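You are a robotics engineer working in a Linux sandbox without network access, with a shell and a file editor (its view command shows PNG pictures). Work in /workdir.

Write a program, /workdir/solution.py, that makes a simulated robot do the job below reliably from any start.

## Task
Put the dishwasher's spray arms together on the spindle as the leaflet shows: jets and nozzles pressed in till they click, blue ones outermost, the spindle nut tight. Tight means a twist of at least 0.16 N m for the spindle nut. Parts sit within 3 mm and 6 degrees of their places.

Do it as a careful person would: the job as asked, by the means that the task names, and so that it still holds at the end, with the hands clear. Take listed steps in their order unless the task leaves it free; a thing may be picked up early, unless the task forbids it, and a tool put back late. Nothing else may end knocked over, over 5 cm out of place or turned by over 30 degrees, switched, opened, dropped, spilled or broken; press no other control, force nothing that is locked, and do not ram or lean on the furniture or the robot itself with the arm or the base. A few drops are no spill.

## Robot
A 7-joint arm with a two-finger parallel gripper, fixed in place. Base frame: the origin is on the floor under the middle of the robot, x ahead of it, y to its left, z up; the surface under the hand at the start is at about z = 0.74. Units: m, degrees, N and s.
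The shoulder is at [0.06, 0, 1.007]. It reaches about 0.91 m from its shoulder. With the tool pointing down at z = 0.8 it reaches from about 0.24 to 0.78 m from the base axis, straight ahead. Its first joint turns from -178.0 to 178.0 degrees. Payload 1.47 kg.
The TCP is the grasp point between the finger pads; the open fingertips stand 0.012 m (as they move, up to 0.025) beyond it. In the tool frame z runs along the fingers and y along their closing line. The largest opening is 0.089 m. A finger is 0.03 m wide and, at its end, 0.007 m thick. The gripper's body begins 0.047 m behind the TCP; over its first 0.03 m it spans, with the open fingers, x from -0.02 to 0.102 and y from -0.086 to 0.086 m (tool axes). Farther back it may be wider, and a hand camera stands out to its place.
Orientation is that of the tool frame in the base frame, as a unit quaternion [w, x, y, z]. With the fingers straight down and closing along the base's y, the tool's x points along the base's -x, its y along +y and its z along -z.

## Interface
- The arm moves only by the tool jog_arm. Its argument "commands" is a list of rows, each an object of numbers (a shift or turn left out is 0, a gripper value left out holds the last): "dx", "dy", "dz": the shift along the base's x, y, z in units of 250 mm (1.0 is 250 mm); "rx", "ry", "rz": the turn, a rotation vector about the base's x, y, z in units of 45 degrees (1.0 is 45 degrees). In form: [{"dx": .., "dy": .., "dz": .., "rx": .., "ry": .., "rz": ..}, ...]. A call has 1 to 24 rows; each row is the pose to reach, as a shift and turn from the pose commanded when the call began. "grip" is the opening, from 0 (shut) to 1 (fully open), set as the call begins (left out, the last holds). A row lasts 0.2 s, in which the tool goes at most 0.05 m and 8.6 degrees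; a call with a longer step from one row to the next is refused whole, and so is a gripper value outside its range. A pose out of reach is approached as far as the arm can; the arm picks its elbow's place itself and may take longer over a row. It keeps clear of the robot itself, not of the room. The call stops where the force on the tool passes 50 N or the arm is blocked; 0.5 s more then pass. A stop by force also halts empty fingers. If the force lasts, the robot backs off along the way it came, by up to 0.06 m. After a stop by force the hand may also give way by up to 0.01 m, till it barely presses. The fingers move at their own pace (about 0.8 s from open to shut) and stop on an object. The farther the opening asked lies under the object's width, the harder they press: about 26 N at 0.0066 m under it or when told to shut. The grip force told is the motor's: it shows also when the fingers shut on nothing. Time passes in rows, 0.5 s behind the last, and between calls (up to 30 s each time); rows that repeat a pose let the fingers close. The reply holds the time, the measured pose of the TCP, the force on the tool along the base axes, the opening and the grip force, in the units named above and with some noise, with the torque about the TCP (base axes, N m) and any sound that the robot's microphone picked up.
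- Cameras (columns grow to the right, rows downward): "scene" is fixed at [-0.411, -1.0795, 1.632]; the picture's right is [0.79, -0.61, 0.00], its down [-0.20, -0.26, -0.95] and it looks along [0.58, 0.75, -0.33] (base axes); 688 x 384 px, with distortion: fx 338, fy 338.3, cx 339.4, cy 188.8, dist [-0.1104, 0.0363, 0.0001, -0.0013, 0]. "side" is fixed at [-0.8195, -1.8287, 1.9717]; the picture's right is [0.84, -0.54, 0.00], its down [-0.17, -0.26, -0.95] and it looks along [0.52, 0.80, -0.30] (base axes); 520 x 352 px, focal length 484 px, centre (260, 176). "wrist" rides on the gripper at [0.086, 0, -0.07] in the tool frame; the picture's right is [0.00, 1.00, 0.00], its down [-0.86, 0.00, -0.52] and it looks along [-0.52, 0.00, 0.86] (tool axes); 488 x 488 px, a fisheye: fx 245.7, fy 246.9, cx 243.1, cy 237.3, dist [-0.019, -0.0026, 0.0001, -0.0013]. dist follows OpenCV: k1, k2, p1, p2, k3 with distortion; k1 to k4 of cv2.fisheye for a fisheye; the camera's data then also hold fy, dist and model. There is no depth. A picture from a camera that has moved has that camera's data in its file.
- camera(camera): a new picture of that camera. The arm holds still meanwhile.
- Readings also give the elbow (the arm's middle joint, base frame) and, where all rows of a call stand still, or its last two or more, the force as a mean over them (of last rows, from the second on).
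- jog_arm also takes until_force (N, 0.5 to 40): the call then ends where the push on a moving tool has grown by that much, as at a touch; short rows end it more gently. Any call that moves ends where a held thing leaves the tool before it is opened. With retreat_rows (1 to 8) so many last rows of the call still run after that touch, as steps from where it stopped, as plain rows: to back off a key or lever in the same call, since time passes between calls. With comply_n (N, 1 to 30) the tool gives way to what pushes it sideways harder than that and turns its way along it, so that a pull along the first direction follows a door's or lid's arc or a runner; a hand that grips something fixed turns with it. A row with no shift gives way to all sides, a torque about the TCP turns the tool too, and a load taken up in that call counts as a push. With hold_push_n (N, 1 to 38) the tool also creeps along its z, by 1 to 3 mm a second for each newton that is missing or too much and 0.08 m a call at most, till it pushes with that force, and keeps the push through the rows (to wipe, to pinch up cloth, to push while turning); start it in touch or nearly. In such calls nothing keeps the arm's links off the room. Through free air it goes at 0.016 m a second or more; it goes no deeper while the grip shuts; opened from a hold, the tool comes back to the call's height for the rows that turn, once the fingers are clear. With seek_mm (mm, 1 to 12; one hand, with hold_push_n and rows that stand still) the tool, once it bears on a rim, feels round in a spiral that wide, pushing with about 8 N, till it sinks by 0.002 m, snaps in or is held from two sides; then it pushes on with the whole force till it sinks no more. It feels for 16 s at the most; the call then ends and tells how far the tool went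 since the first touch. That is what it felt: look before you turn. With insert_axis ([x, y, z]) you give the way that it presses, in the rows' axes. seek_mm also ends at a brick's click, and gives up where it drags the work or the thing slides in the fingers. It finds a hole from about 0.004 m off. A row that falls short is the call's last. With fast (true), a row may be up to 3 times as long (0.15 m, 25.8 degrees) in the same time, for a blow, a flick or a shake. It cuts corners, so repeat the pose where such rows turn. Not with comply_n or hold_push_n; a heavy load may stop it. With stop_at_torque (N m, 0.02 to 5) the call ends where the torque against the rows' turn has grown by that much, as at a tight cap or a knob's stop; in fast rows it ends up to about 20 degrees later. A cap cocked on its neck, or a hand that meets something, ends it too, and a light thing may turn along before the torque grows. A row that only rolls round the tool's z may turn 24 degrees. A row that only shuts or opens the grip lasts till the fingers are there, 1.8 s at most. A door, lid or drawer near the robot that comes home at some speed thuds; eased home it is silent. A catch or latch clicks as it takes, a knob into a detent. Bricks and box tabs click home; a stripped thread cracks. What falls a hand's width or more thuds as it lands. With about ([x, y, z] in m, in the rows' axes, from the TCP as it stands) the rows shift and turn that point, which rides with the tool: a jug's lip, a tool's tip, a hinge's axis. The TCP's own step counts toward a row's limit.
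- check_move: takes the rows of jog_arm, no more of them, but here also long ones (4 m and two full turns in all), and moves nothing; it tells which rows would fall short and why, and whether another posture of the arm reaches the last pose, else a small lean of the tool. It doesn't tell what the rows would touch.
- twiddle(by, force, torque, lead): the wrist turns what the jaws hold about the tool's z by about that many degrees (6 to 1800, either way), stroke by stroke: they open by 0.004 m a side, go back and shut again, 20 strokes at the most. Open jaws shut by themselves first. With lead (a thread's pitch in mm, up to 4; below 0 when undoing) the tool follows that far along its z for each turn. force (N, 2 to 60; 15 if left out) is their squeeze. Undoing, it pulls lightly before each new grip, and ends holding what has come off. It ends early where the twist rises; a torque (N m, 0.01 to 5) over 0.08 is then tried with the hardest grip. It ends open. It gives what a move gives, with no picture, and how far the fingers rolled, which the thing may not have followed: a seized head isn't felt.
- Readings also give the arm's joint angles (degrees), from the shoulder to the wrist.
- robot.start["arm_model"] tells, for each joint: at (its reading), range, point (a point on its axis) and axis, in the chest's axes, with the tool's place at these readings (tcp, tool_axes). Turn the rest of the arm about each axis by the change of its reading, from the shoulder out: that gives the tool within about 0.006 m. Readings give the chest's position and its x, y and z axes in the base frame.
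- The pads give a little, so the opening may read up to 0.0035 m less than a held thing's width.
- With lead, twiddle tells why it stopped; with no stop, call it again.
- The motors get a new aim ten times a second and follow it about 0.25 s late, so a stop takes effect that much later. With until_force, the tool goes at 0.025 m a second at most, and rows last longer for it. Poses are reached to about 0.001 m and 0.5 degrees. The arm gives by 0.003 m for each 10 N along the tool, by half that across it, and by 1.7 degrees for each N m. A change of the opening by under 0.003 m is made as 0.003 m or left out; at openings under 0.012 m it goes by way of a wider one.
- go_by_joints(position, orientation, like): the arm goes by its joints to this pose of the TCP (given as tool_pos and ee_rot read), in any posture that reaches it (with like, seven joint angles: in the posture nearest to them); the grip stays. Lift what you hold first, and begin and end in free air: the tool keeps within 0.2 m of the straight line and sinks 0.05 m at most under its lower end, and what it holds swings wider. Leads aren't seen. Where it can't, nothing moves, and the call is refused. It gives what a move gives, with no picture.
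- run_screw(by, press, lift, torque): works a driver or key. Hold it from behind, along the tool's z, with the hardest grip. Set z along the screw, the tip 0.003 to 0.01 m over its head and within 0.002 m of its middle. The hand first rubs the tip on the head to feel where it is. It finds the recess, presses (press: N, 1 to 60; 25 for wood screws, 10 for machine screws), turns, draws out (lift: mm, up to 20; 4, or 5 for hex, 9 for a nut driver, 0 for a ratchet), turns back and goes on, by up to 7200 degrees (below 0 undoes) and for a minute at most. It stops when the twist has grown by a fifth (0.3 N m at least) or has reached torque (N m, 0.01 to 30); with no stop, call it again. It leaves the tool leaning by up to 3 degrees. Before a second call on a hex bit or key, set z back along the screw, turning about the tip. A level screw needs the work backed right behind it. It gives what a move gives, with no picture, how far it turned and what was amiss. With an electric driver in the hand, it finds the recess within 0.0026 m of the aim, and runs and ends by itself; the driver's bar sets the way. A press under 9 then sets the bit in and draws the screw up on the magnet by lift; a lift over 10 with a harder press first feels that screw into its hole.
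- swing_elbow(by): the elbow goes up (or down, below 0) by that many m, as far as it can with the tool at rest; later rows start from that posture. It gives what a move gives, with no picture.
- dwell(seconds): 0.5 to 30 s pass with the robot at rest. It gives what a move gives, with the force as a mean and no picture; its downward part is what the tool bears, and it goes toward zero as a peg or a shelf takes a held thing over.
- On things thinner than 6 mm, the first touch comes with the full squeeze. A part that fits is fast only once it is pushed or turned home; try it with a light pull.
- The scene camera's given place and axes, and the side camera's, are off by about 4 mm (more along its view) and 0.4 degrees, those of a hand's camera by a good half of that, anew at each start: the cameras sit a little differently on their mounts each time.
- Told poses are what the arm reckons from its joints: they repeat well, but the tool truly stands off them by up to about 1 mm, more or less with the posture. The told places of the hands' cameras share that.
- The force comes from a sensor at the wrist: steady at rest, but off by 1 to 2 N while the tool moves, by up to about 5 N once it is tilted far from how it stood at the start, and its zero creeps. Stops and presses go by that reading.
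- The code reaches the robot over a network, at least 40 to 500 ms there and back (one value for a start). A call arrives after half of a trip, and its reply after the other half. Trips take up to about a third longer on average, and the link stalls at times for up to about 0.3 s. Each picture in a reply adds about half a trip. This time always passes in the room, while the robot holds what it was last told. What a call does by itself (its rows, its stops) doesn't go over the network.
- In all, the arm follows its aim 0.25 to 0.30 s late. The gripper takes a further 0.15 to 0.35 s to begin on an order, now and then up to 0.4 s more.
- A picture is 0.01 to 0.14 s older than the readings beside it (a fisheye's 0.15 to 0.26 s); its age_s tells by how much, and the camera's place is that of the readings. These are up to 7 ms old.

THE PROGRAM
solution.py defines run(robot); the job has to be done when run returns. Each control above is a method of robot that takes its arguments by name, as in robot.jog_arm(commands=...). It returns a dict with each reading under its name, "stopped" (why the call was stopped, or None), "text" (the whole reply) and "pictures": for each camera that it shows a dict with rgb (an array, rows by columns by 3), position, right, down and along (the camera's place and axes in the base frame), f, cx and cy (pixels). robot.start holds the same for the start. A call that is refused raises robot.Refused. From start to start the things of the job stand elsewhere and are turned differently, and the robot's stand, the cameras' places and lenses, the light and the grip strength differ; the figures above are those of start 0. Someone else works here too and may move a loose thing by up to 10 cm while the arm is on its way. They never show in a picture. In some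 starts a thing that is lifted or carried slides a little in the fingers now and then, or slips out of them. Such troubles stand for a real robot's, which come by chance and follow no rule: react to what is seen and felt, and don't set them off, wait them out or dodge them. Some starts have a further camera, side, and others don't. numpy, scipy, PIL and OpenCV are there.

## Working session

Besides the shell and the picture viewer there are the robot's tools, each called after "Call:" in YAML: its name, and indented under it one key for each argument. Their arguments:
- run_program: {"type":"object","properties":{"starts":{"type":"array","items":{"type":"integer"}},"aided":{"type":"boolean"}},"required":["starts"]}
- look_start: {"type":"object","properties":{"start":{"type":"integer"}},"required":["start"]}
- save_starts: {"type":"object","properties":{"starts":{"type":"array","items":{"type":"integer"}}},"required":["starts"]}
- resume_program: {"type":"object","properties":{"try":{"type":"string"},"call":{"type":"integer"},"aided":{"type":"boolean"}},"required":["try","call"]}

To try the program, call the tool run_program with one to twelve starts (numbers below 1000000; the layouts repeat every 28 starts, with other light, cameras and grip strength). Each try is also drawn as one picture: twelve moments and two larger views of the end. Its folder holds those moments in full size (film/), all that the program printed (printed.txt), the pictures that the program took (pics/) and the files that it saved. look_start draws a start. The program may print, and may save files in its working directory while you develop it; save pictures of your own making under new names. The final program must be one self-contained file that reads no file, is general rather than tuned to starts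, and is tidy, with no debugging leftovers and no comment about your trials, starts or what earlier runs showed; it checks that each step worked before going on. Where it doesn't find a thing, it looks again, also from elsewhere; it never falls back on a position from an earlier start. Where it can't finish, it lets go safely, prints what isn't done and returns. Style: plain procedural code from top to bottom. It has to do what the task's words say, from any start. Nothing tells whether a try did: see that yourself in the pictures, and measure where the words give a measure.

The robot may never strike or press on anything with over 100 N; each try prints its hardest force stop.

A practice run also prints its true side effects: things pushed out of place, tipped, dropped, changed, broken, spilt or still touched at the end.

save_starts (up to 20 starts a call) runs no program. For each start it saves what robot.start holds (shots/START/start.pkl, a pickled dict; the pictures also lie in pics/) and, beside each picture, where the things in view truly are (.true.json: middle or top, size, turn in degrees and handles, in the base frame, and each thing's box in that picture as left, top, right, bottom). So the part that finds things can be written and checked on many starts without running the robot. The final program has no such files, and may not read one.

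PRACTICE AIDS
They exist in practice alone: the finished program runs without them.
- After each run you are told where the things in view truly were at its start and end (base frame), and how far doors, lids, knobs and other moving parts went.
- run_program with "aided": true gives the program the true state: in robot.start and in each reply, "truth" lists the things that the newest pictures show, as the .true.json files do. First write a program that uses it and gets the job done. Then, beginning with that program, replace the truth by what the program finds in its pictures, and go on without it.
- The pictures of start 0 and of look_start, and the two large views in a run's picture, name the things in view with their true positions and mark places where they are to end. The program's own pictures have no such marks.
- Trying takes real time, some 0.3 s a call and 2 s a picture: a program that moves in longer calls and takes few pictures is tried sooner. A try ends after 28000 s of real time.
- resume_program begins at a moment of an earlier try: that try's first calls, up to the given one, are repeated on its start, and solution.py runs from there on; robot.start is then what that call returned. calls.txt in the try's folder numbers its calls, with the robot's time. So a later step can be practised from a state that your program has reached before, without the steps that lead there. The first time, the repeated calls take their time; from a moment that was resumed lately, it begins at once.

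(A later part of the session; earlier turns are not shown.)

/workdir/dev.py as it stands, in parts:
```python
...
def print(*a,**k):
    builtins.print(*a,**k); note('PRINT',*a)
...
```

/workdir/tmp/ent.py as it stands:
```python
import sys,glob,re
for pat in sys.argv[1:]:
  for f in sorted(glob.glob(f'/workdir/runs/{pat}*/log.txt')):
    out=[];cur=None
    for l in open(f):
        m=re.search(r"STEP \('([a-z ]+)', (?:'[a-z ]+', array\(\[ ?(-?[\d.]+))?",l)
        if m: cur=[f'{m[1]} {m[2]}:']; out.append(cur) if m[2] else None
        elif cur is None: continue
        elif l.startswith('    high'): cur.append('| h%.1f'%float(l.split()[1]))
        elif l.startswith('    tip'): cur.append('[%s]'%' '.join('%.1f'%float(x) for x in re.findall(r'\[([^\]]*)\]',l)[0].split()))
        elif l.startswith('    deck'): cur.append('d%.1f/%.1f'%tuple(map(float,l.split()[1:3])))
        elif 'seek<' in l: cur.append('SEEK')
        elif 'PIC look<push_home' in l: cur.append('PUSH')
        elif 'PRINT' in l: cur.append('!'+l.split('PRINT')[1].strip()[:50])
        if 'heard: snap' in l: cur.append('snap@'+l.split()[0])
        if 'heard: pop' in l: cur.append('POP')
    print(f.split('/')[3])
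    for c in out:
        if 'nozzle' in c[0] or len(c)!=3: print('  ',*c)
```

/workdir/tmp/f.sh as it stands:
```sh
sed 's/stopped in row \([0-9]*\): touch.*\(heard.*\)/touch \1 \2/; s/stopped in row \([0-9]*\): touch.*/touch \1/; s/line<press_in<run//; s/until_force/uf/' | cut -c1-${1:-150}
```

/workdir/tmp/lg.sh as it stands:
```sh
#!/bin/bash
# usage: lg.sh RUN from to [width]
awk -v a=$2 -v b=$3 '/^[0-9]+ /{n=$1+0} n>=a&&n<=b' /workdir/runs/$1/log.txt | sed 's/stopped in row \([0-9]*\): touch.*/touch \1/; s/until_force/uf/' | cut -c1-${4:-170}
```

```bash
cd /workdir && grep -h "proud" runs/0{28,29,30,31,32}*/log.txt | awk '{k=$2" "$3; if($2=="nozzle"){k="nozzle"; s=$3} else s=$4; printf "%s %.1f\n",k,s}' | sort | uniq -c; python3 tmp/ent.py 032 | grep -v "^032" | grep -o "h[0-9.-]* \[[^]]*\] [a-zA-Z]" | sed 's/\[//; s/\]//' | awk '{printf "%s z%s %s | ", $1,$4,$5}' | fold -w 200
```

```text
      1 blue jet 0.3
      5 blue jet 0.4
      1 blue jet 0.5
      2 blue jet 0.6
      7 blue jet 0.7
      6 blue jet 0.8
      9 blue jet 0.9
      2 grey jet 0.1
      1 grey jet 0.2
      1 grey jet 0.5
      6 grey jet 0.6
     10 grey jet 0.7
     13 grey jet 0.8
     18 grey jet 0.9
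      3 nozzle 0.1
      5 nozzle 0.2
     12 nozzle 0.8
     24 nozzle 0.9
     12 nozzle 1.0
h10.1 z-0.8 d | h12.1 z0.8 d | h10.7 z-1.0 d | h10.8 z-0.2 d | h11.3 z0.2 d | h11.3 z-0.4 d | h11.4 z-1.4 d | h12.9 z1.9 d | h10.3 z-1.9 d | h11.7 z0.6 d | h12.4 z1.2 d | h11.6 z0.1 d | h11.7 z-0.3 d 
| h13.4 z2.2 d | h11.8 z0.3 d | h12.2 z1.3 d | h10.8 z-0.9 d | h9.7 z-3.4 P | h11.0 z-0.1 d | h11.0 z-0.6 d | h11.0 z-0.4 d | h12.3 z0.1 d | h12.2 z-0.2 d | h10.5 z0.0 d | h10.8 z-0.2 d | h11.9 z1.0 d
 | h10.7 z-2.3 d | h12.2 z0.9 d | h12.9 z1.2 d | h11.7 z0.5 d | h12.2 z0.3 d | h10.4 z-0.0 d | h11.3 z0.2 d | h10.8 z-0.2 d | h10.4 z-0.5 d | h11.9 z0.7 d | h11.1 z0.2 d | h12.2 z2.1 d | h12.9 z1.4 d 
| h12.4 z0.7 d | h11.1 z-0.0 d | h12.8 z1.1 d | h12.2 z2.8 d | h9.8 z0.4 d | h9.4 z-0.3 d | h11.5 z2.4 d | h8.8 z-1.8 d | h11.1 z-1.8 d | 
```

```bash
cd /workdir && cat src/i_survey.py
```

```text
# ---------------------------------------------------------------- looking around

def camera_over(x, y, z, pitch, yaw=0.0):
    R = tool(yaw, pitch)
    return np.array([x, y, z]) - R @ CAMERA_AT, R


def close_views(views, p, most=4):
    ranked = sorted(views, key=lambda view: -worth(view, p))
    return ranked[:1] + [view for view in ranked[1:most] if worth(view, p) > 0.1]


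def locate(kind, views, low, high, yaws, avoid, model=None):
    """Finds a big thing by its outline and measures it."""
    score, p, R = search(kind, views, low, high, yaws, avoid)
    note('locate', kind, score)
    if score < 0.45:
        raise Trouble(f'the {model or kind} is not to be seen')
    freedoms = shifts(3 * MM, X, Y) + shifts(0.3 * MM, Z) + turns(2, Z) * (len(yaws) > 1)
    p, R, _ = fit(model or kind, p, R, close_views(views, p), freedoms)
    return dict(kind=model or kind, p=p, R=R)


def map_fixtures(views):
    fixed = WORLD['fixed']
    rack = locate('rack', views, (0.45, -0.4), (0.85, 0.6), range(-8, 9, 2), ())
    fixed['rack'] = block(rack['p'] + 0.008 * Z, (0.125, 0.045, 0.008), rack['R'])
    spindle = locate('foot', views, (0.45, rack['p'][1] - 0.5), (0.85, rack['p'][1]), [0], [fixed['rack']], 'spindle')
    fixed.update({f'spindle {i}': solid for i, solid in enumerate(solids_of(spindle))})
    WORLD['spindle'] = p = np.r_[spindle['p'][:2], TABLE]
    WORLD['area'] = np.array([0.26, p[1] - 0.53]), np.array([1.0, p[1] + 0.53])


def map_arms(views, kinds):
    for kind in kinds:
        avoid = [solid for name, solid in WORLD['fixed'].items() if name != 'table']
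        avoid += [solid for part in WORLD['parts'] if part['kind'] in ARMS for solid in solids_of(part)]
        WORLD['parts'].append(locate(kind, views, *WORLD['area'], np.arange(0, 180, 1.5), avoid))


def strange_things(views, side):
    """Blocks around whatever stands where the next work place begins; the longer a thing, the higher it is taken to be."""
    middle = WORLD['spindle'] + [-0.05, side * 0.53, 0]
    grid = level_grid(middle - [0.2, 0.08, 0], middle + [0.2, 0.08, 0], 2 * MM, TABLE + 0.005)
    own = clearance(grid[..., None, :], 0, [solid for part in WORLD['parts'] for solid in solids_of(part)]) < 0.015
    busy = ndimage.uniform_filter(np.abs(edge_field(close_views(views, middle, 2), grid)), 3) * ~own > 0.5
    labels, count = ndimage.label(ndimage.binary_fill_holes(busy))
    things = []
    for patch in (grid[labels == i + 1, :2] for i in range(count)):
        if len(patch) > 30:
            half = np.maximum(np.ptp(patch, axis=0) / 2 - 0.005, 0.003)
            things.append(block(np.r_[(patch.min(0) + patch.max(0)) / 2, TABLE], np.r_[half, min(1.3 * half.max(), 0.06)]))
    return things


def map_surroundings(views):
    """Enters the leaflet, which leans back behind the spindle, and the work places to either side."""
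    x, y, _ = WORLD['spindle']
    avoid = [solid for solid in solids() if solid is not WORLD['fixed']['table']]
    _, p, R = search('leaflet foot', views, (x + 0.1, y - 0.3), (1.0, y + 0.2), range(-10, 11), avoid)
    lean, near = rot(1, 29.5), close_views(views, p + 0.2 * Y, 2) + close_views(views, p - 0.2 * Y, 2)
    p, R, support = fit('leaflet', p + 0.004 * Z, R @ lean, near, shifts(3 * MM, X, Y) + turns(1, Z), (6, 4, 3, 2, 1.5))
    note('leaflet', support, p)
    WORLD['fixed']['leaflet'] = block(p + R @ [0.003, 0, 0.145], (0.008, 0.212 if support > 0.8 else 0.225, 0.16), R)
    WORLD['fixed']['leaflet stand'] = block(p + R @ [0.05, 0, 0.145], (0.05, 0.195, 0.16), R)
    for side, name in ((1, 'left'), (-1, 'right')):
        WORLD['strange'] += strange_things(views, side)
        WORLD['fixed'][f'things {name}'] = block((x + 0.05, y + side * 0.85, TABLE), (0.22, 0.25, 0.06))
        WORLD['fixed'][f'leaflet {name}'] = block((x + 0.14, y + side * 0.79, TABLE) + lean @ [0.05, 0, 0.15], (0.05, 0.3, 0.16), lean)


def scan(again):
    """Pictures of the whole work place from two rows of places above it; from other places when it is looked at again."""
    x, y, _ = WORLD['spindle']
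    rows = (((0.03, 1.03, 15), (-0.17, 1.03, 18)), ((0.08, 1.0, 15), (-0.22, 0.99, 25)))[again % 2]
    asides = ((-0.3, -0.08, 0.14, 0.34), (-0.36, -0.19, 0.03, 0.22, 0.4))[again % 2]
    grip(WIDEST)
    views = []
    for (ahead, z, pitch), order in zip(rows, (1, -1)):
        for aside in asides[::order]:
            across = np.clip(y + aside, -0.42, 0.45)
            p, R = camera_over(min(x + ahead, np.sqrt(0.85 ** 2 - across ** 2)), across, z, pitch)
            (line if views else travel)(p, R)
            views.append(look())
    return views


def first_look():
    """Calibrates the camera from high above the table, and finds the spindle and the rack."""
    WORLD['fixed']['unseen'] = block((0.75, 0, TABLE), (0.5, 1.5, 0.15))
    grip(WIDEST)
    pictures = []
    for x, y in ((0.6, -0.15), (0.6, 0.2), (0.62, 0.4), (0.68, 0), (0.6, -0.35)):
        (line if pictures else travel)(*camera_over(x, y, 1.12, 15))
        pictures.append((WORLD['robot'].camera(camera='wrist')['pictures']['wrist'], pose()[0], WORLD['now']['width']))
        if len(pictures) > 1:
            try:
                calibrate([make_view(*picture) for picture in pictures], WORLD['now']['width'])
                map_fixtures([make_view(*picture) for picture in pictures])
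            except Trouble:
                continue
            del WORLD['fixed']['unseen']
            return
    raise Trouble('the spindle is not to be seen')


def survey(views):
    """Finds all the parts that are not yet in place."""
    WORLD['parts'] = mounted = [part for part in WORLD['parts'] if part.get('mounted')]
    if not mounted:
        map_fixtures(views)
    map_arms(views, [kind for kind in ARMS if not mounted_part(kind)])
    if 'leaflet' not in WORLD['fixed']:
        map_surroundings(views)
    for part in small_parts(views, *WORLD['area']):
        if part['merit'] > 1.0 and len(loose_parts(part['kind'])) < WORLD['todo'].count(part['kind']):
            WORLD['parts'].append(part)


def arm_pose(arm, views, tilts):
    """Measures how a mounted arm has turned on the spindle, and how it tilts: about as one of the given tilts."""
    seat, facing, seen = seat_on_spindle(arm['kind'])['p'], heading(arm['R'][:, 0]), []
    WIRES['mounted arm'] = arm_edges(arm['kind'], arm['filled'])
    above = [solid for part in WORLD['parts'] if part.get('mounted') and STACK[part['kind']] > STACK[arm['kind']] for solid in solids_of(part)]
    for view in close_views(views, seat, 2):
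        seen.append(dict(view, clear=view['clear'].copy()))
        for solid in above:
            blot(seen[-1]['clear'], view, hull_of(solid, 0.001))
    for turns_tried in (range(-4, 5, 2), range(-90, 90, 2)):
        tries = []
        for turn, tilt in itertools.product(turns_tried, tilts):
            R, lifted = rot(2, facing + turn) @ rot(1, tilt), seat + abs(np.radians(tilt)) * ARMS[arm['kind']]['hub'] * MM * Z
            freedoms = shifts(0.7 * MM, X, Y) + shifts(0.3 * MM, Z) + turns(3, Z) + turns(1, R[:, 1]) + turns(1.5 if tilt else 0.5, R[:, 0])
            tries.append(fit('mounted arm', lifted, R, seen, freedoms, (5, 3, 2, 1.5, 1.5)))
        p, R, support = max(tries, key=lambda t: t[2] - 0.3 * abs(t[1][2, 0]))
        note('arm', arm['kind'], support, (p - seat) / MM, heading(R[:, 0]), R[2, :2] * 57.3)
        if support > 0.55:
            break
    if support < 0.4:
        raise Trouble(f"the {arm['kind']} is not to be seen on the spindle")
    return p, R


def measure_arm(arm, views):
    """Brings a mounted arm up to date. It lies level, unless what is in its holes weighs one end down."""
    weight = np.sign(round(sum(hole[0] for hole in arm['filled'] + arm['standing']), 3))
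    p, R = arm_pose(arm, views, (0, 4 * weight) if weight else (0,))
    arm.update(p=np.r_[p[:2], arm['p'][2]], R=rot(2, heading(R[:, 0])), slope=R[2, 0])


def mounted_arms():
    return [arm for arm in map(mounted_part, ARMS) if arm]


def doubt_arms():
    """Has the hand keep clear of all that the mounted arms may have swept, till they are measured again."""
    if mounted_arms():
        WORLD['fixed']['swept'] = drum(WORLD['spindle'], EYE3, 0.185, 0.03, 0.125)


def look_at_arms():
    """Measures the mounted arms from above."""
    x, y, _ = WORLD['spindle']
    doubt_arms()
    travel(*camera_over(x - 0.03, y, 1.06, 15))
    grip(WIDEST)
    views = [look()]
    for arm in mounted_arms()[::-1]:
        measure_arm(arm, views)
    WORLD['fixed'].pop('swept', None)
    return views


def mounted_part(kind):
    return next((part for part in WORLD['parts'] if part['kind'] == kind and part.get('mounted')), None)


def forget(part):
    WORLD['parts'] = [other for other in WORLD['parts'] if other is not part]


def refresh(view, centre, reach):
    """Brings the small loose parts around a place up to date with a new picture."""
    fresh = [part for part in small_parts([view], centre - reach - 0.02, centre + reach + 0.02) if part['merit'] > 1.1]
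    for part in list(WORLD['parts']):
        if part['kind'] in ARMS or part.get('mounted'):
            continue
        spot = middle_of(part)
        same = next((new for new in fresh if new['kind'] == part['kind'] and norm(middle_of(new) - spot) < 0.012), None)
        flat, counts = top_view(view, TINT_OF[part['kind']], level_grid(spot - 0.012, spot + 0.012, MM, spot[2]))
        if same:
            fresh = [new for new in fresh if new is not same]
            if same['merit'] > part['merit'] - 0.15 or norm(spot - centre) < 0.012:
                part.update(same)
        elif norm((spot - centre)[:2]) < reach and counts.mean() > 0.6 and (flat * counts).mean() < 0.15:
            forget(part)
    WORLD['parts'] += [new for new in fresh if new['merit'] > 1.35 and clearance(middle_of(new)[None], 0, solids()) > 0]
```

```bash
cd /workdir && cat > tmp/t63.py <<'E'
import glob,re,numpy as np
rows=[]
for f in sorted(glob.glob('/workdir/runs/03[012]_*/log.txt')):
    z0=h0=z=None;cur=[]
    for l in open(f):
        if 'STEP' in l: kind=l.split("'")[1]
        m=re.match(r'\d+ \d+s .*?\[ *([-\d.]+) +([-\d.]+) +([-\d.]+) *\] e',l)
        if m: z=float(m[3])
        if l.startswith('    high'): h0=float(l.split()[1]); z0=z
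        if l.startswith('    tip'):
            t=[float(x) for x in re.findall(r'\[([^\]]*)\]',l)[0].split()]
            cur.append([kind,h0+z-z0,t[2],np.hypot(*t[:2]),'deck']); rows.append(cur[-1])
        if 'lower<set_in' in l and cur:
            cur[-1][4]='snap' if 'snap' in l else 'nosnap'; cur=[]
for k in('snap','nosnap','deck'):
    print(k,' '.join('%s(%.1f %.1f %.1f)'%(r[0][0],*r[1:4]) for r in rows if r[4]==k and (k!='deck' or r[1]<9.5 or r[2]<-1.5)))
E
python3 tmp/t63.py; grep -h "lower<set_in" runs/03[012]_*/log.txt | grep -c snap; grep -h "lower<set_in" runs/03[012]_*/log.txt | grep -vc snap; grep -h "high" runs/03[012]_*/log.txt | awk '{printf "%d\n",$2}' | sort -n | uniq -c | tr '\n' ' '
```

```text
snap n(5.1 -4.7 0.4) n(6.2 -5.2 0.6) n(5.2 -4.6 0.5) n(4.7 -6.1 1.1) n(5.8 -5.1 0.5) n(5.8 -5.0 0.5) n(6.8 -4.8 1.2) n(4.0 -5.5 0.8) n(6.3 -4.9 0.3) n(6.3 -5.2 0.5) n(4.9 -5.7 1.7) n(5.9 -3.3 1.0) n(7.9 -4.8 0.6) n(6.5 -4.8 0.6) n(6.6 -4.7 1.5) n(4.9 -5.5 0.9) n(5.3 -5.1 0.3) n(5.7 -4.5 0.3) n(4.8 -3.4 2.7) n(3.9 -7.4 0.6) n(5.4 -4.8 0.3) n(5.0 -5.1 0.1) n(5.9 -4.6 0.7) n(4.5 -4.8 1.3) n(6.5 -4.9 0.2) n(6.9 -5.2 0.6) n(5.9 -4.7 1.0) n(6.0 -5.1 0.2) n(4.8 -5.3 0.4) n(5.8 -5.1 0.2) n(4.4 -5.3 1.1) n(4.5 -4.8 0.9) n(7.0 -4.4 0.5) n(5.5 -5.3 0.3) n(5.7 -5.4 0.9) b(3.4 -8.6 1.0) n(5.5 -4.9 0.3) n(7.0 -4.8 0.4) n(3.0 -7.8 3.0) n(5.9 -3.8 1.2)
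nosnap b(9.7 -3.4 0.8) n(4.7 -4.4 1.7)
deck n(5.8 -2.8 1.2) n(10.3 -1.9 6.4) n(7.0 -1.6 2.7) n(10.7 -2.3 6.1) n(6.7 -4.1 3.9) n(3.7 -6.5 3.3) n(-0.1 -10.6 4.8) n(9.4 -0.3 6.4) n(7.6 0.0 1.7) n(5.2 -6.9 4.4) n(8.8 -1.8 5.4) n(11.1 -1.8 4.7)
105
2
      5 0      19 1      32 2       7 3       2 4       1 8       3 9      12 10      17 11      14 12       1 13 
```

```bash
cd /workdir && awk '/^[0-9]+ /{n=$1+0} /PRINT|STEP|  arm (wide|narrow)/{if(n>740) print n": "$0}' runs/032_start21/log.txt | cut -c1-120 | head -60; echo; awk '/^[0-9]+ /{n=$1+0} /PRINT|STEP/{print n": "$0}' runs/032_start27/log.txt | cut -c1-220 | tail -22
```

```text
743:     arm narrow arm 0.73 [-0.97  0.22 -0.29] 60.58 [ 0.07 -0.05]
746:     arm narrow arm 0.72 [-1.  -0.5  1.4] 59.83 [-5.21 -0.57]
752:     arm narrow arm 0.62 [-0.56  0.46  1.06] 59.08 [-6.28 -0.91]
757:     STEP ('nozzle', 'narrow arm', array([-0.12,  0.  ,  0.01]))
780:     arm narrow arm 0.73 [-0.57  0.32 -0.22] 59.11 [-0.16  0.26]
780:     arm wide arm 0.70 [-0.78 -0.06  0.12] 89.74 [ 0.23 -0.13]
803:     arm narrow arm 0.20 [-0.62  0.5   0.05] 54.08 [ 1.83 -0.14]
803:     arm narrow arm 0.81 [-1.09 -0.28  0.66] 143.66 [-1.62 -0.14]
803:     arm wide arm 0.64 [ 0.11 -0.26  0.2 ] 174.28 [ 0.21 -0.03]
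819:     PRINT nozzle: the hand cannot turn the wide arm
826:     arm narrow arm 0.80 [-0.94 -0.66  0.79] 143.60 [-1.66 -0.7 ]
826:     arm wide arm 0.64 [-0.76 -0.57  0.34] 174.22 [-0.36 -0.07]
844:     STEP ('nozzle', 'narrow arm', array([-0.12,  0.  ,  0.01]))
858:     arm narrow arm 0.76 [-1.1  -0.73  0.54] 142.77 [-3.54 -1.33]
861:     arm narrow arm 0.72 [-2.09  0.29  1.32] 144.62 [ 4.76 -0.61]
866:     arm narrow arm 0.78 [-1.92 -0.13 -0.  ] 143.64 [-0.13 -0.23]
869:     arm narrow arm 0.67 [-1.92  0.22  1.3 ] 144.28 [ 4.69 -0.83]
874:     arm narrow arm 0.50 [-0.64 -0.61  1.04] 145.22 [ 6.01 -1.22]
874:     arm narrow arm 0.50 [-0.64 -0.61  1.04] 145.22 [ 6.01 -1.22]
876:     arm narrow arm 0.63 [-1.87  0.53  1.42] 140.76 [ 4.84 -0.72]
881:     STEP ('nut', None, None)
886:     arm narrow arm 0.81 [-1.24  0.44  0.21] 143.95 [0.2 0. ]
886:     arm wide arm 0.65 [-0.85  0.34  0.16] 174.49 [-0.11  0.16]
886:     PRINT nut: the hand cannot turn the wide arm
890:     arm narrow arm 0.79 [-1.19  0.46  0.18] 143.95 [0.19 0.04]
890:     arm wide arm 0.63 [0.04 0.24 0.12] 174.45 [0.46 0.15]
907:     STEP ('nut', None, None)
910:     arm narrow arm 0.78 [-1.25  0.33  0.33] 144.00 [ 0.11 -0.01]
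910:     arm wide arm 0.64 [-0.07 -0.02  0.25] 174.46 [0.35 0.02]
910:     PRINT nut: the hand cannot turn the wide arm
914:     arm narrow arm 0.79 [-1.42  0.33  0.35] 143.95 [0.09 0.14]
914:     arm wide arm 0.65 [-0.06  0.1   0.21] 174.46 [ 0.43 -0.03]
936:     STEP ('nut', None, None)
965:     arm narrow arm 0.87 [-1.63 -0.14  0.3 ] 143.90 [-0.04  0.07]
965:     arm wide arm 0.67 [-0.83 -0.41  0.28] 174.44 [0.16 0.01]

147:     STEP ('grey jet', 'wide arm', array([-0.05,  0.  ,  0.02]))
185:     STEP ('grey jet', 'wide arm', array([0.1 , 0.  , 0.02]))
227:     STEP ('grey jet', 'wide arm', array([-0.1 ,  0.  ,  0.02]))
271:     STEP ('blue jet', 'wide arm', array([0.15, 0.  , 0.02]))
299:     STEP ('blue jet', 'wide arm', array([-0.15,  0.  ,  0.02]))
356:     STEP ('spacer', None, None)
380:     STEP ('narrow arm', None, None)
399:     STEP ('nozzle', 'narrow arm', array([0.06, 0.  , 0.01]))
429:     STEP ('nozzle', 'narrow arm', array([-0.06,  0.  ,  0.01]))
460:     STEP ('nozzle', 'narrow arm', array([0.12, 0.  , 0.01]))
547:     PRINT nozzle: the nozzle does not click
568:     STEP ('nozzle', 'narrow arm', array([0.12, 0.  , 0.01]))
608:     STEP ('nozzle', 'narrow arm', array([-0.12,  0.  ,  0.01]))
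622:     PRINT nozzle: something has been put in the way
652:     STEP ('nozzle', 'narrow arm', array([-0.12,  0.  ,  0.01]))
661:     PRINT nozzle: the held thing left the tool; the commanded pose is now the measured one
688:     STEP ('nozzle', 'narrow arm', array([-0.12,  0.  ,  0.01]))
743:     STEP ('nut', None, None)
787:     PRINT nut: the hand cannot turn the wide arm
810:     STEP ('nut', None, None)
813:     PRINT nut: the hand cannot turn the wide arm
838:     STEP ('nut', None, None)
```

```bash
cd /workdir && tmp/lg.sh 032_start27 460 816 170 | grep -v "travel\|PIC\|scan<\|grip<\|true-est\| Rz " | sed 's/held \([a-z ]*\) \[[^]]*\]/held \1/' | tmp/f.sh 150 | head -230
```

```text
460 960s line<set_in<press_in  [610.2 -42.6 894.7] e[0.8 0.2 0.3] F[0.2, -0.9, -0.5] w23.7  
    STEP ('nozzle', 'narrow arm', array([0.12, 0.  , 0.01]))
    TAKE nozzle [574.69 398.54 747.46] axis [-0.9   0.43 -0.  ] tool [-0.  0. -1.] total 1.87 False
466 975s line<take<fetch  [560.4 404.4 800.2] e[-0.  -0.1 -0.8] F[0.4, -0.1, 0.0] w29.6  
467 978s line<take<fetch {'uf': 5} [560.3 404.4 765.8] e[-0.1 -0.1 -0.2] F[0.4, 0.3, 0.2] w29.6  
    beside 0.79 [-0.21  0.45  0.62] 0.57
470 982s line<take<fetch  [560.8 404.7 796.7] e[0.4 0.2 0.7] F[0.3, 0.1, -0.1] w14.8  
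    REFUSED go_by_joints it found no way there; nothing moved [53.73936387137318, 48.515315853269165, -34.35250182211565, 73.54540892637438, -64.47225
    held nozzle [-0.1   0.01 -0.06] [0.   0.4  0.01] at [-16.37   0.
    arm narrow arm 0.72 [-0.76 -1.09  0.26] 61.12 [-0.35 -0.04]
476 996s line<enter<set_in  [702.6 118.4 879. ] e[-0.2 -0.1  0.6] F[0.3, -0.6, -0.1] w14.8  
477 998s line<lower<enter {'uf': 5} [704.  118.1 863.6] e[ 1.2 -0.4 21.2] F[0.1, -0.9, 2.3] w14.8 touch 9
    high 12.21
    held nozzle [-0.01 -0.06  0.02] [0.   0.16 0.04] at [-16.38  -0.
    arm narrow arm 0.72 [ 0.68 -0.08  1.23] 60.76 [-6.15 -0.07]
    tip [-6.41  0.09  2.78] axis [-0.61  0.35 57.3 ]
    deck 7.70 1.90
479 1002s bear_down<slide<enter {'hold_push_n': 2.6, 'insert_axis': [0, 0, -1]} [703.4 120.5 863.4] e F[-0.3, -1.8, 2.6] w14.8  
480 1004s bear_down<slide<enter {'hold_push_n': 2.6, 'insert_axis': [0, 0, -1]} [704.9 122.7 862.4] e F[-1.4, -4.0, 2.2] w14.8  
481 1006s slide<enter<set_in  [703.5 123.  862.4] e F[-0.3, -1.7, 2.3] w14.8  
482 1008s line<lower<enter {'uf': 5} [704.  122.2 858.1] e[ 0.5 -0.8  7.7] F[0.2, -1.5, 2.6] w14.8 touch 7
    held nozzle [0.39 0.16 0.42] [ 0.   -0.57 -0.01] at [-18.81   0.
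    arm narrow arm 0.70 [ 0.52 -0.24  1.26] 60.93 [-6.41 -0.53]
    tip [-3.87 -0.51 -4.14] axis [-1.03 -0.37 57.29]
484 1011s line<set_in<press_in  [703.5 123.5 888.6] e[-0.5  1.3 -1. ] F[0.1, -0.7, -0.2] w14.8  
    held nozzle [-0.07 -0.13 -0.08] [ 0.   -0.63  0.33] at [-18.88  
    arm narrow arm 0.76 [-0.56 -1.46  0.27] 61.57 [-0.32  0.  ]
489 1019s line<enter<set_in  [700.9 121.2 879.9] e[-0.2 -0.3 -0.5] F[0.4, -0.7, -0.1] w14.8  
490 1022s line<lower<enter {'uf': 5} [701.7 121.2 863. ] e[ 0.6 -0.3 18.6] F[0.6, -0.6, 2.4] w14.8 touch 9
    high 9.83
    held nozzle [-0.01 -0.06 -0.02] [ 0.   -0.23  0.16] at [-18.9   
    arm narrow arm 0.71 [ 0.28 -0.04  1.15] 60.88 [-6.11 -0.56]
    tip [-6.57  0.42  0.36] axis [-0.53 -0.04 57.3 ]
    deck 6.75 0.69
492 1025s bear_down<slide<enter {'hold_push_n': 3.0, 'insert_axis': [0, 0, -1]} [702.6 123.6 862.1] e F[-0.5, -2.2, 2.3] w14.8  
493 1027s bear_down<slide<enter {'hold_push_n': 3.0, 'insert_axis': [0, 0, -1]} [703.8 123.6 861.7] e F[-2.2, -5.2, 2.5] w14.8  
494 1029s slide<enter<set_in  [703.  123.9 861.9] e F[-0.5, -2.4, 2.9] w14.8  
495 1031s line<lower<enter {'uf': 5} [703.3 123.  856.9] e[ 0.3 -0.9  7. ] F[0.0, -2.2, 3.4] w14.8 touch 7
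    held nozzle [0.08 0.09 0.08] [ 0.   -0.46 -0.04] at [-19.24  -0.
    arm narrow arm 0.78 [-0.55 -1.27  1.71] 61.75 [-5.92 -0.47]
    tip [-2.43 -2.3  -6.55] axis [-0.42 -0.27 57.3 ]
497 1050s bear_down<seek<enter {'hold_push_n': 8.0, 'insert_axis': [0, 0, -1], 'seek_mm': 3} [704.8 122.  853.1] e F[0.0, -1.3, 8.3] w14.8  ['the tool
    held nozzle [ 0.07 -0.11  0.07] [ 0.01 -0.24 -0.42] at [-19.18  
    arm narrow arm 0.69 [-0.42 -0.54  1.4 ] 61.64 [-5.71 -0.09]
    tip [ -2.95  -3.8  -10.61] axis [-0.46 -0.49 57.3 ]
499 1054s line<set_in<press_in  [704.1 121.3 884.5] e[-0.7 -0.7 -5. ] F[0.3, -0.6, -0.1] w14.8  
500 1055s line<set_in<press_in  [704.9 122.4 889.3] e[ 0.1  0.4 -0.2] F[0.3, -0.6, -0.2] w14.8  
    held nozzle [-0.02 -0.01 -0.02] [-0.   -0.34  0.14] at [-19.2   
    arm narrow arm 0.78 [-0.63 -1.52  0.43] 61.81 [-0.32  0.04]
505 1062s line<enter<set_in  [699.8 122.9 880.6] e[-0.3  0.4  0.4] F[0.3, -0.8, -0.1] w14.8  
506 1065s line<lower<enter {'uf': 5} [700.7 122.2 862.5] e[ 0.6 -0.3 18.3] F[0.2, -0.5, 2.2] w14.8 touch 10
    high 9.38
    held nozzle [-0.03  0.07 -0.03] [ 0.   -0.23 -0.02] at [-19.23  
    arm narrow arm 0.69 [ 0.26 -0.23  1.24] 60.92 [-6.03 -0.92]
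    tip [-6.29  1.11 -0.32] axis [-0.66 -0.74 57.29]
    deck 6.10 1.52
508 1068s bear_down<slide<enter {'hold_push_n': 2.9, 'insert_axis': [0, 0, -1]} [701.7 123.6 861.8] e F[0.0, -1.8, 2.9] w14.8  
509 1071s bear_down<slide<enter {'hold_push_n': 2.9, 'insert_axis': [0, 0, -1]} [703.3 125.3 861.6] e F[-0.9, -2.9, 2.5] w14.8  
510 1073s bear_down<slide<enter {'hold_push_n': 2.9, 'insert_axis': [0, 0, -1]} [705.7 128.  861.3] e F[-0.4, -2.2, 2.6] w14.8  
511 1075s bear_down<slide<enter {'hold_push_n': 2.9, 'insert_axis': [0, 0, -1]} [705.7 128.  861.3] e F[-0.4, -2.0, 2.7] w14.8  
512 1076s bear_down<slide<enter {'hold_push_n': 2.9, 'insert_axis': [0, 0, -1]} [705.3 128.1 861.2] e F[0.2, -0.6, 2.6] w14.8  
513 1078s slide<enter<set_in  [705.4 128.2 861.1] e F[-0.1, -1.4, 2.8] w14.8  
514 1080s line<lower<enter {'uf': 5} [705.3 128.1 860.7] e[-0.1 -0.1 11.6] F[0.2, -1.2, 3.3] w14.8 touch 5
    held nozzle [-0.01 -0.02  0.  ] [ 0.    0.04 -0.06] at [-18.95  
    arm narrow arm 0.72 [ 0.28 -0.3   1.32] 60.45 [-6.5 -0.7]
    tip [1.18 1.18 0.04] axis [-0.88 -0.17 57.29]
516 1098s bear_down<seek<enter {'hold_push_n': 7.9, 'insert_axis': [0, 0, -1], 'seek_mm': 3} [703.2 129.1 857.8] e F[-0.1, -0.6, 8.1] w14.8  ['the too
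    held nozzle [0.52 0.06 0.56] [-0.02  0.16  0.66] at [-18.43  -0.
    arm narrow arm 0.66 [-0.34 -0.69  1.46] 61.89 [-5.6  -0.77]
    tip [ 1.64 -0.35 -4.37] axis [-0.35  0.3  57.3 ]
518 1104s line<lower<set_in {'uf': 19} [706.5 127.4 846. ] e[ 3.3 -1.7 18.2] F[-0.4, -1.3, 6.1] w14.8 touch 17
519 1106s line<set_in<press_in  [705.2 124.3 860.2] e[-0.5  0.4 -4.6] F[0.2, -0.7, 0.1] w14.8  
520 1107s line<set_in<press_in  [706.1 123.7 865.6] e[ 0.4 -0.2  0.8] F[0.1, -0.5, -0.2] w14.8  
522 1110s line<set_in<press_in  [706.3 124.  895.6] e[0.6 0.1 0.8] F[0.1, -0.8, 0.0] w23.7  
    arm narrow arm 0.88 [-0.73 -1.6  -0.03] 59.23 [-0.17  0.26]
528 1121s line<push_home<press_in  [716.4 104.9 895.8] e[-0.  -0.1 -0.3] F[0.2, 0.4, 0.2] w0.0  
529 1127s line<lower<push_home {'uf': 22} [718.3 104.3 858. ] e[ 1.9 -0.7  6.9] F[-0.8, -1.1, 8.8] w0.0  
530 1130s line<push_home<press_in  [718.6 103.9 876.7] e[ 0.3 -0.4 -0.4] F[0.1, 0.2, 0.1] w0.0  
531 1131s line<push_home<press_in  [718.  103.8 901.7] e[-0.6 -0.1 -0. ] F[-0.1, 0.0, 0.3] w0.0  
    arm narrow arm 0.88 [-0.65 -2.18 -0.13] 58.67 [-0.29  0.14]
534 1135s line<push_home<press_in  [717.3 104.  895.7] e[-0.3  0.2 -0.4] F[0.1, 0.0, 0.4] w0.0  
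535 1140s line<lower<push_home {'uf': 29} [718.9 102.7 857.9] e[ 1.3 -1.1  6.8] F[-0.8, -1.2, 8.7] w0.0  
536 1143s line<push_home<press_in  [718.7 102.9 877.4] e[-0.2  0.2  0.4] F[0.1, 0.1, 0.1] w0.0  
537 1144s line<push_home<press_in  [718.2 103.3 902.7] e[-0.5  0.4  0.3] F[-0.1, -0.1, 0.1] w0.0  
    arm narrow arm 0.82 [-1.09 -1.65  0.01] 58.11 [-0.39  0.13]
540 1148s line<push_home<press_in  [718.  103.4 895.5] e[-0.3 -0.2 -0.6] F[0.1, -0.1, -0.3] w0.0  
541 1154s line<lower<push_home {'uf': 36} [719.9 102.7 857.6] e[ 1.6 -0.9  6.5] F[-0.8, -1.3, 9.2] w0.0  
542 1156s line<push_home<press_in  [719.9 103.1 877. ] e[0.  0.4 0.3] F[0.0, 0.1, -0.2] w0.0  
543 1158s line<push_home<press_in  [719.6 103.2 902.1] e[-0.3  0.1  0.1] F[-0.1, 0.0, 0.2] w0.0  
    arm narrow arm 0.85 [-0.97 -0.91 -0.15] 57.53 [-0.2   0.07]
    arm wide arm 0.77 [-0.91 -0.61  0.17] 88.93 [-0.06 -0.1 ]
    proud nozzle 0.15 [-0.13 -0.16  4.28]
    PRINT nozzle: the nozzle does not click
548 1168s free_hand<run<run {'seconds': 1} [555.9  -4.7 970.8] e F[0.2, -0.3, -0.2] w88.8  
    arm narrow arm 0.84 [-0.97 -0.91 -0.12] 57.54 [-0.2   0.05]
    arm wide arm 0.76 [-0.91 -0.55  0.19] 88.93 [-0.12 -0.08]
    STEP ('nozzle', 'narrow arm', array([0.12, 0.  , 0.01]))
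    TAKE nozzle [591.68 124.82 747.37] axis [ 0.3  -0.95 -0.01] tool [ 0.2   0.06 -0.98] total 11.20 False
573 1209s line<take<fetch  [591.2 107.9 803.3] e[-0.4 -0.2 -0.6] F[-0.3, -0.2, -0.2] w22.4  
574 1212s line<take<fetch {'uf': 5} [591.4 108.1 769.1] e[-0.2 -0.   0.2] F[0.2, -0.3, 0.0] w22.4  
    beside 0.86 [-0.02 -0.14  0.35] 0.27
577 1216s line<take<fetch  [591.6 108.2 798.8] e[ 0.   0.1 -0.1] F[-0.2, -0.2, -0.4] w14.8  
    held nozzle [-0.15 -0.06 -0.09] [-0.    0.56  0.11] at [-16.55  
    arm narrow arm 0.63 [-0.34 -1.    0.38] 58.16 [0.87 0.23]
582 1226s line<enter<set_in  [707.  119.1 879.9] e[-0.2 -0.1 -0.4] F[-0.4, -1.2, -0.2] w14.8  
583 1228s line<lower<enter {'uf': 5} [707.8 118.8 862.6] e[ 0.6 -0.4 20.4] F[0.0, -0.7, 2.3] w14.8 touch 9
    high 11.51
    held nozzle [-0.01 -0.04 -0.01] [ 0.   -0.06  0.12] at [-16.55  
    arm narrow arm 0.69 [ 0.36 -0.22  1.24] 56.70 [-6.27 -0.55]
    tip [-6.16  2.22  2.37] axis [-0.75  0.01 57.3 ]
    deck 7.21 0.95
585 1232s bear_down<slide<enter {'hold_push_n': 2.8, 'insert_axis': [0, 0, -1]} [709.2 122.5 861.3] e F[0.4, -0.8, 1.3] w14.8  
586 1234s bear_down<slide<enter {'hold_push_n': 2.8, 'insert_axis': [0, 0, -1]} [711.4 121.2 860.3] e F[-1.9, -4.1, 2.3] w14.8  
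587 1236s slide<enter<set_in  [710.5 121.5 860.1] e F[-0.5, -2.1, 2.6] w14.8  
588 1238s line<lower<enter {'uf': 5} [711.4 120.5 856.3] e[ 0.9 -1.   8.2] F[-0.7, -1.8, 3.3] w14.8 touch 7
    held nozzle [ 0.34 -0.02  0.35] [-0.    0.28  0.11] at [-18.65  
    arm narrow arm 0.59 [0.95 0.12 1.01] 56.89 [-5.61 -0.4 ]
    tip [-3.95 -1.92 -6.92] axis [-0.02  0.36 57.3 ]
590 1241s line<set_in<press_in  [711.  121.6 889.9] e[-0.4  1.1 -1.3] F[-0.2, -1.2, -0.1] w14.8  
    held nozzle [-0.13 -0.06 -0.2 ] [ 0.   -0.96 -0.05] at [-18.78  
    arm narrow arm 0.75 [-0.84 -1.88  0.58] 56.73 [-0.48 -0.05]
596 1250s line<enter<set_in  [708.4 119.3 880.7] e[-0.   0.3  0.6] F[-0.4, -1.2, -0.1] w14.8  
597 1253s line<lower<enter {'uf': 5} [709.3 118.8 861.7] e[ 0.9 -0.2 17.7] F[0.5, -1.1, 2.6] w14.8 touch 10
    high 8.77
    held nozzle [0.03 0.05 0.01] [ 0.    0.01 -0.23] at [-18.76  -0.
    arm narrow arm 0.77 [-0.19 -1.36  1.61] 56.56 [-5.73 -0.05]
    tip [-5.38 -0.3  -1.79] axis [ 0.2   0.11 57.3 ]
    deck 4.51 1.13
599 1256s bear_down<slide<enter {'hold_push_n': 2.9, 'insert_axis': [0, 0, -1]} [710.5 120.3 861.6] e F[-1.1, -2.0, 2.7] w14.8  
600 1259s bear_down<slide<enter {'hold_push_n': 2.9, 'insert_axis': [0, 0, -1]} [712.6 120.8 860.4] e F[-2.2, -4.1, 2.3] w14.8  
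601 1260s slide<enter<set_in  [711.7 121.3 860. ] e F[-0.9, -2.3, 2.6] w14.8  
602 1262s line<lower<enter {'uf': 5} [712.2 120.2 855.9] e[ 0.5 -1.1  7.9] F[-0.8, -1.7, 3.3] w14.8 touch 7
    held nozzle [-0.08  0.09 -0.06] [-0.   -0.44  0.3 ] at [-17.04  
    arm narrow arm 0.63 [ 0.1  -0.48  1.3 ] 57.30 [-4.58  0.13]
    tip [-2.01 -2.29 -7.83] axis [ 0.86  0.09 57.29]
604 1268s line<lower<set_in {'uf': 19} [714.2 118.9 847.1] e[ 2.  -1.3 21.2] F[-1.7, -1.7, 6.2] w14.8 touch 16
605 1270s line<set_in<press_in  [710.  119.4 859.7] e[-0.1  0.5 -3.9] F[-0.2, -0.9, -0.2] w14.8  
606 1271s line<set_in<press_in  [709.9 119.5 863.9] e[-0.2  0.6  0.3] F[1.0, 1.3, -0.8] w14.8  
608 1274s line<set_in<press_in  [710.6 118.6 894.6] e[ 0.5 -0.3  1. ] F[-0.1, -1.1, 0.3] w22.7  
    STEP ('nozzle', 'narrow arm', array([-0.12,  0.  ,  0.01]))
    TAKE nozzle [732.54 207.56 751.55] axis [ 0. -0. -1.] tool [ 0.  0. -1.] total 3.49 False
613 1289s line<take<move_aside  [730.8 196.7 800.2] e[-0.7  0.3 -0.8] F[0.0, 0.0, 0.0] w22.7  
614 1292s line<take<move_aside {'uf': 5} [731.9 196.5 765.6] e[ 0.4  0.1 -0.4] F[-0.2, -0.3, 0.3] w22.7  
    beside 0.62 [ 0.1  -0.11 -0.36] 0.00
617 1295s line<take<move_aside  [731.3 196.8 795.8] e[-0.2  0.4 -0.2] F[-0.2, -0.2, -0.3] w14.8  
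    held nozzle [-0.02 -0.07 -0.03] [ 0.22  0.23 -0.  ] at [ 9.74 -0
622 1306s line<lay_down<move_aside {'uf': 5} [497.5 160.8 777.3] e[0.4 0.5 9.8] F[-0.2, -0.8, 0.7] w14.8 touch 9
    PRINT nozzle: something has been put in the way
623 1308s free_hand<run<run {'seconds': 1} [497.5 160.6 777.3] e F[-0.2, -0.7, 0.6] w14.8  
624 1310s line<free_hand<run  [496.9 160.4 807. ] e[-0.6 -0.2 -0.3] F[0.1, -0.7, -0.1] w14.8  
    held nozzle [-0.16 -0.01 -0.16] [0.02 0.3  0.  ] at [ 9.58 -0.08
629 1322s line<lay_down<free_hand {'uf': 5} [437.3 174.  770.3] e[0.2 0.1 0.6] F[-0.9, -0.8, 3.7] w14.8  
631 1325s line<lay_down<free_hand  [436.8 174.3 809.9] e[-0.3  0.2 -0. ] F[-0.6, -0.2, 0.7] w26.8  
    arm narrow arm 0.81 [-0.51 -0.6   0.45] 56.95 [-2.12  0.02]
    arm wide arm 0.75 [-0.62 -0.53  0.24] 88.51 [-0.03 -0.03]
    STEP ('nozzle', 'narrow arm', array([-0.12,  0.  ,  0.01]))
    TAKE nozzle [425.41 151.79 747.38] axis [-0.79  0.62 -0.02] tool [-0.  0. -1.] total 1.31 False
656 1373s line<take<fetch  [412.1 161.8 800.9] e[ 0.   0.7 -0.1] F[-0.2, -0.3, 0.1] w28.9  
657 1375s line<take<fetch {'uf': 5} [412.3 161.1 766. ] e[ 0.2 -0.   0. ] F[-0.1, -0.3, 0.3] w28.9  
    beside 0.84 [-0.3   0.24  0.76] 0.50
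660 1379s line<take<fetch  [412.3 161.2 795.9] e[ 0.2  0.1 -0.1] F[0.0, -0.2, -0.1] w14.8  
    PRINT nozzle: the held thing left the tool; the commanded pose is now the measured one
662 1383s free_hand<run<run {'seconds': 1} [447.9 110.7 803.5] e F[-0.2, 0.1, 0.3] w0.0  
663 1385s line<free_hand<run  [447.1 110.9 833.7] e[-0.8  0.2  0.2] F[0.0, 0.0, 0.2] w0.0  
    arm narrow arm 0.79 [-0.53 -0.43  0.69] 56.98 [-2.28  0.02]
    arm wide arm 0.76 [-0.69 -0.73  0.02] 88.50 [-0.02 -0.08]
    STEP ('nozzle', 'narrow arm', array([-0.12,  0.  ,  0.01]))
    TAKE nozzle [435.81 128.59 751.55] axis [ 0. -0. -1.] tool [ 0.  0. -1.] total 1.86 False
692 1437s line<take<move_aside  [435.6 129.1 801.2] e[0.3 0.5 0.2] F[0.2, 0.2, 0.1] w28.3  
693 1440s line<take<move_aside {'uf': 5} [435.2 128.8 766.2] e[-0.1  0.2  0.2] F[0.2, -0.2, 0.3] w28.3  
    beside 0.84 [-0.11  0.13 -0.19] 0.00
696 1444s line<take<move_aside  [435.5 128.2 795.7] e[ 0.2 -0.4 -0.3] F[0.2, -0.1, 0.0] w14.8  
    REFUSED go_by_joints it found no way there; nothing moved [56.80597797826727, 9.314173219098155, -9.197776022010864, 169.45632239672287, 47.744865
    held nozzle [-2.05 -0.08  1.77] [-0.45  3.01  0.01] at [-1.9  -0
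701 1455s line<lay_down<move_aside {'uf': 5} [428.2 135.9 766.9] e[0.1 0.7 1.5] F[0.4, 0.2, 2.7] w14.8  
703 1459s line<lay_down<move_aside  [428.2 135.4 806.6] e[ 0.1  0.1 -0.1] F[0.4, -0.4, -0.7] w26.8  
709 1474s line<turn_arm<square_arms {'uf': 5} [724.2 108.9 860.9] e[0.3 0.9 0.4] F[0.3, -0.3, 0.2] w39.6  
711 1477s line<turn_arm<square_arms  [718.  112.1 860.4] e[ 0.1  0.4 -0.1] F[0.1, -0.1, 0.3] w26.0  
713 1480s line<turn_arm<square_arms  [717.9 111.9 900.4] e[ 0.   0.2 -0.1] F[0.5, -0.5, 0.2] w40.4  
    arm narrow arm 0.79 [-0.49 -0.76  0.56] 60.21 [-1.05  0.41]
    arm wide arm 0.75 [-0.76 -0.51  0.13] 88.53 [-0.01 -0.06]
    TAKE nozzle [440.38 135.98 755.53] axis [ 0.83 -0.01 -0.55] tool [ 0. -0. -1.] total 0.15 False
    changed [434.66 138.62 747.37] [ 1.   -0.02 -0.01]
    TAKE nozzle [434.66 138.62 747.37] axis [ 1.   -0.02 -0.01] tool [ 0. -0. -1.] total 1.08 False
723 1497s line<take<fetch  [449.7 138.1 801. ] e[-0.2 -0.3  0. ] F[0.5, -0.5, 0.2] w29.3  
724 1500s line<take<fetch {'uf': 5} [450.3 138.2 765.8] e[ 0.4 -0.2 -0.2] F[0.5, -0.2, 0.1] w29.3  
    beside 0.73 [-0.11 -0.3  -0.14] 0.37
727 1504s line<take<fetch  [450.1 138.4 796.3] e[ 0.2 -0.   0.3] F[0.3, -0.2, -0.1] w14.8  
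    REFUSED go_by_joints it found no way there; nothing moved [-49.7930821527537, 37.64556446967651, 12.358443319133812, 84.13823910954491, 68.8453749
    held nozzle [-0.25 -0.11 -0.3 ] [-0.    0.53  0.24] at [-17.4   
    arm narrow arm 0.63 [-1.64 -0.99 -0.37] 60.37 [-1.29  0.01]
732 1515s line<enter<set_in  [ 584.7 -131.9  881.8] e[ 0.  -0.6  0.2] F[0.4, -0.4, -0.1] w14.8  
733 1518s line<lower<enter {'uf': 5} [ 585.8 -131.   862.5] e[ 1.1  0.3 20.1] F[0.1, -0.5, 2.6] w14.8 touch 10
    high 11.07
    held nozzle [0.09 0.   0.1 ] [-0.    0.78 -0.1 ] at [-17.31  -0.
    arm narrow arm 0.60 [-1.66  0.07  0.81] 61.10 [ 4.22 -0.17]
    tip [-4.74 -0.19 -1.75] axis [-2.27 -0.16 57.25]
    deck 3.21 0.43
735 1521s bear_down<slide<enter {'hold_push_n': 2.6, 'insert_axis': [0, 0, -1]} [ 583.4 -134.1  861.5] e F[0.4, 0.0, 1.2] w14.8  
736 1522s slide<enter<set_in  [ 582.9 -133.8  862. ] e F[1.3, 1.6, 0.6] w14.8  
737 1525s line<lower<enter {'uf': 5} [ 582.9 -133.3  857.3] e[0.  0.5 7.3] F[1.4, 2.0, 2.4] w14.8 touch 7
    held nozzle [-0.07  0.25 -0.05] [-0.01 -0.06 -0.78] at [-15.51  
    arm narrow arm 0.63 [-1.35  0.43  1.07] 60.30 [4.83 0.77]
    tip [ 0.87  0.77 -3.78] axis [-1.89  1.39 57.25]
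739 1529s line<lower<set_in {'uf': 19} [ 583.6 -133.9  847.1] e[ 0.7 -0.6 19.8] F[0.8, 1.2, 6.0] w14.8 touch 14
740 1531s line<set_in<press_in  [ 583.5 -131.   859.2] e[-1.7 -1.5 -3.4] F[-0.3, -1.7, 0.5] w14.8  
741 1533s line<set_in<press_in  [ 584.6 -131.2  862.6] e[-0.6 -1.7 -0. ] F[-2.3, -4.5, 0.0] w14.8  
743 1536s line<set_in<press_in  [ 585.6 -129.   893. ] e[0.4 0.5 0.4] F[0.3, -0.3, -0.3] w23.7  
    STEP ('nut', None, None)
    arm narrow arm 0.75 [-0.35  0.72  0.12] 60.17 [0.2  0.06]
    arm wide arm 0.75 [-0.53 -0.15  0.18] 88.64 [ 0.14 -0.1 ]
    arm narrow arm 0.77 [-0.35  0.62  0.12] 60.17 [0.13 0.02]
    arm wide arm 0.75 [-0.49 -0.27  0.2 ] 88.64 [ 0.17 -0.09]
756 1561s line<turn_arm<move_aside {'uf': 5} [654.5 154.9 817.6] e[ 0.3 -0.   0.3] F[0.4, -0.3, 0.4] w52.0  
758 1565s line<turn_arm<move_aside  [631.6 154.2 817.5] e[-0.4  0.3  0.2] F[1.5, -0.6, 0.4] w38.0  
759 1566s line<turn_arm<move_aside  [610.1 150.2 817.6] e[-0.1  0.4  0.3] F[1.4, 0.7, 0.4] w38.0  
760 1568s line<turn_arm<move_aside  [589.1 142.7 817.4] e[ 0.  -0.1  0.1] F[1.8, -0.2, 0.1] w38.0  
761 1569s line<turn_arm<move_aside  [569.3 133.1 817.3] e[0.1 0.3 0. ] F[0.6, -0.1, 0.5] w38.0  
762 1571s line<turn_arm<move_aside  [551.1 120.6 817.4] e[0.2 0.3 0.1] F[1.3, 0.0, 0.5] w38.0  
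763 1572s line<turn_arm<move_aside  [534.5 105.7 817.3] e[0.  0.4 0. ] F[1.0, 0.7, 0.5] w38.0  
764 1573s line<turn_arm<move_aside  [520.2  88.  817.6] e[-0.1 -0.2  0.3] F[1.1, 0.5, 0.3] w38.0  
765 1575s line<turn_arm<move_aside  [508.7  69.6 817.3] e[0.  0.4 0. ] F[0.3, 0.7, 0.7] w38.0  
766 1576s line<turn_arm<move_aside  [499.4  49.4 817.4] e[-0.4  0.5  0.1] F[1.3, 0.5, 0.1] w38.0  
767 1578s line<turn_arm<move_aside  [493.2  27.7 817. ] e[-0.5  0.2 -0.3] F[-1.8, 1.1, 0.3] w38.0  
769 1581s line<turn_arm<move_aside  [494.1  27.5 858.1] e[ 0.4 -0.   0.8] F[0.2, -0.1, 0.3] w52.4  
    arm narrow arm 0.17 [-0.44 -0.14  0.03] 55.32 [ 1.21 -0.03]
    arm narrow arm 0.85 [-0.73 -0.57  0.01] 138.33 [-0.08 -0.04]
    arm wide arm 0.68 [-0.31 -0.61  0.09] 168.00 [-0.2  -0.16]
    TAKE nut [ 614.92 -177.96  748.68] axis [0. 0. 1.] tool [ 0.  0. -1.] total 0.02 False
777 1598s line<take<move_aside  [ 615.3 -178.2  800.8] e[-0.4  0.1  0.5] F[0.2, 0.0, 0.2] w45.6  
```

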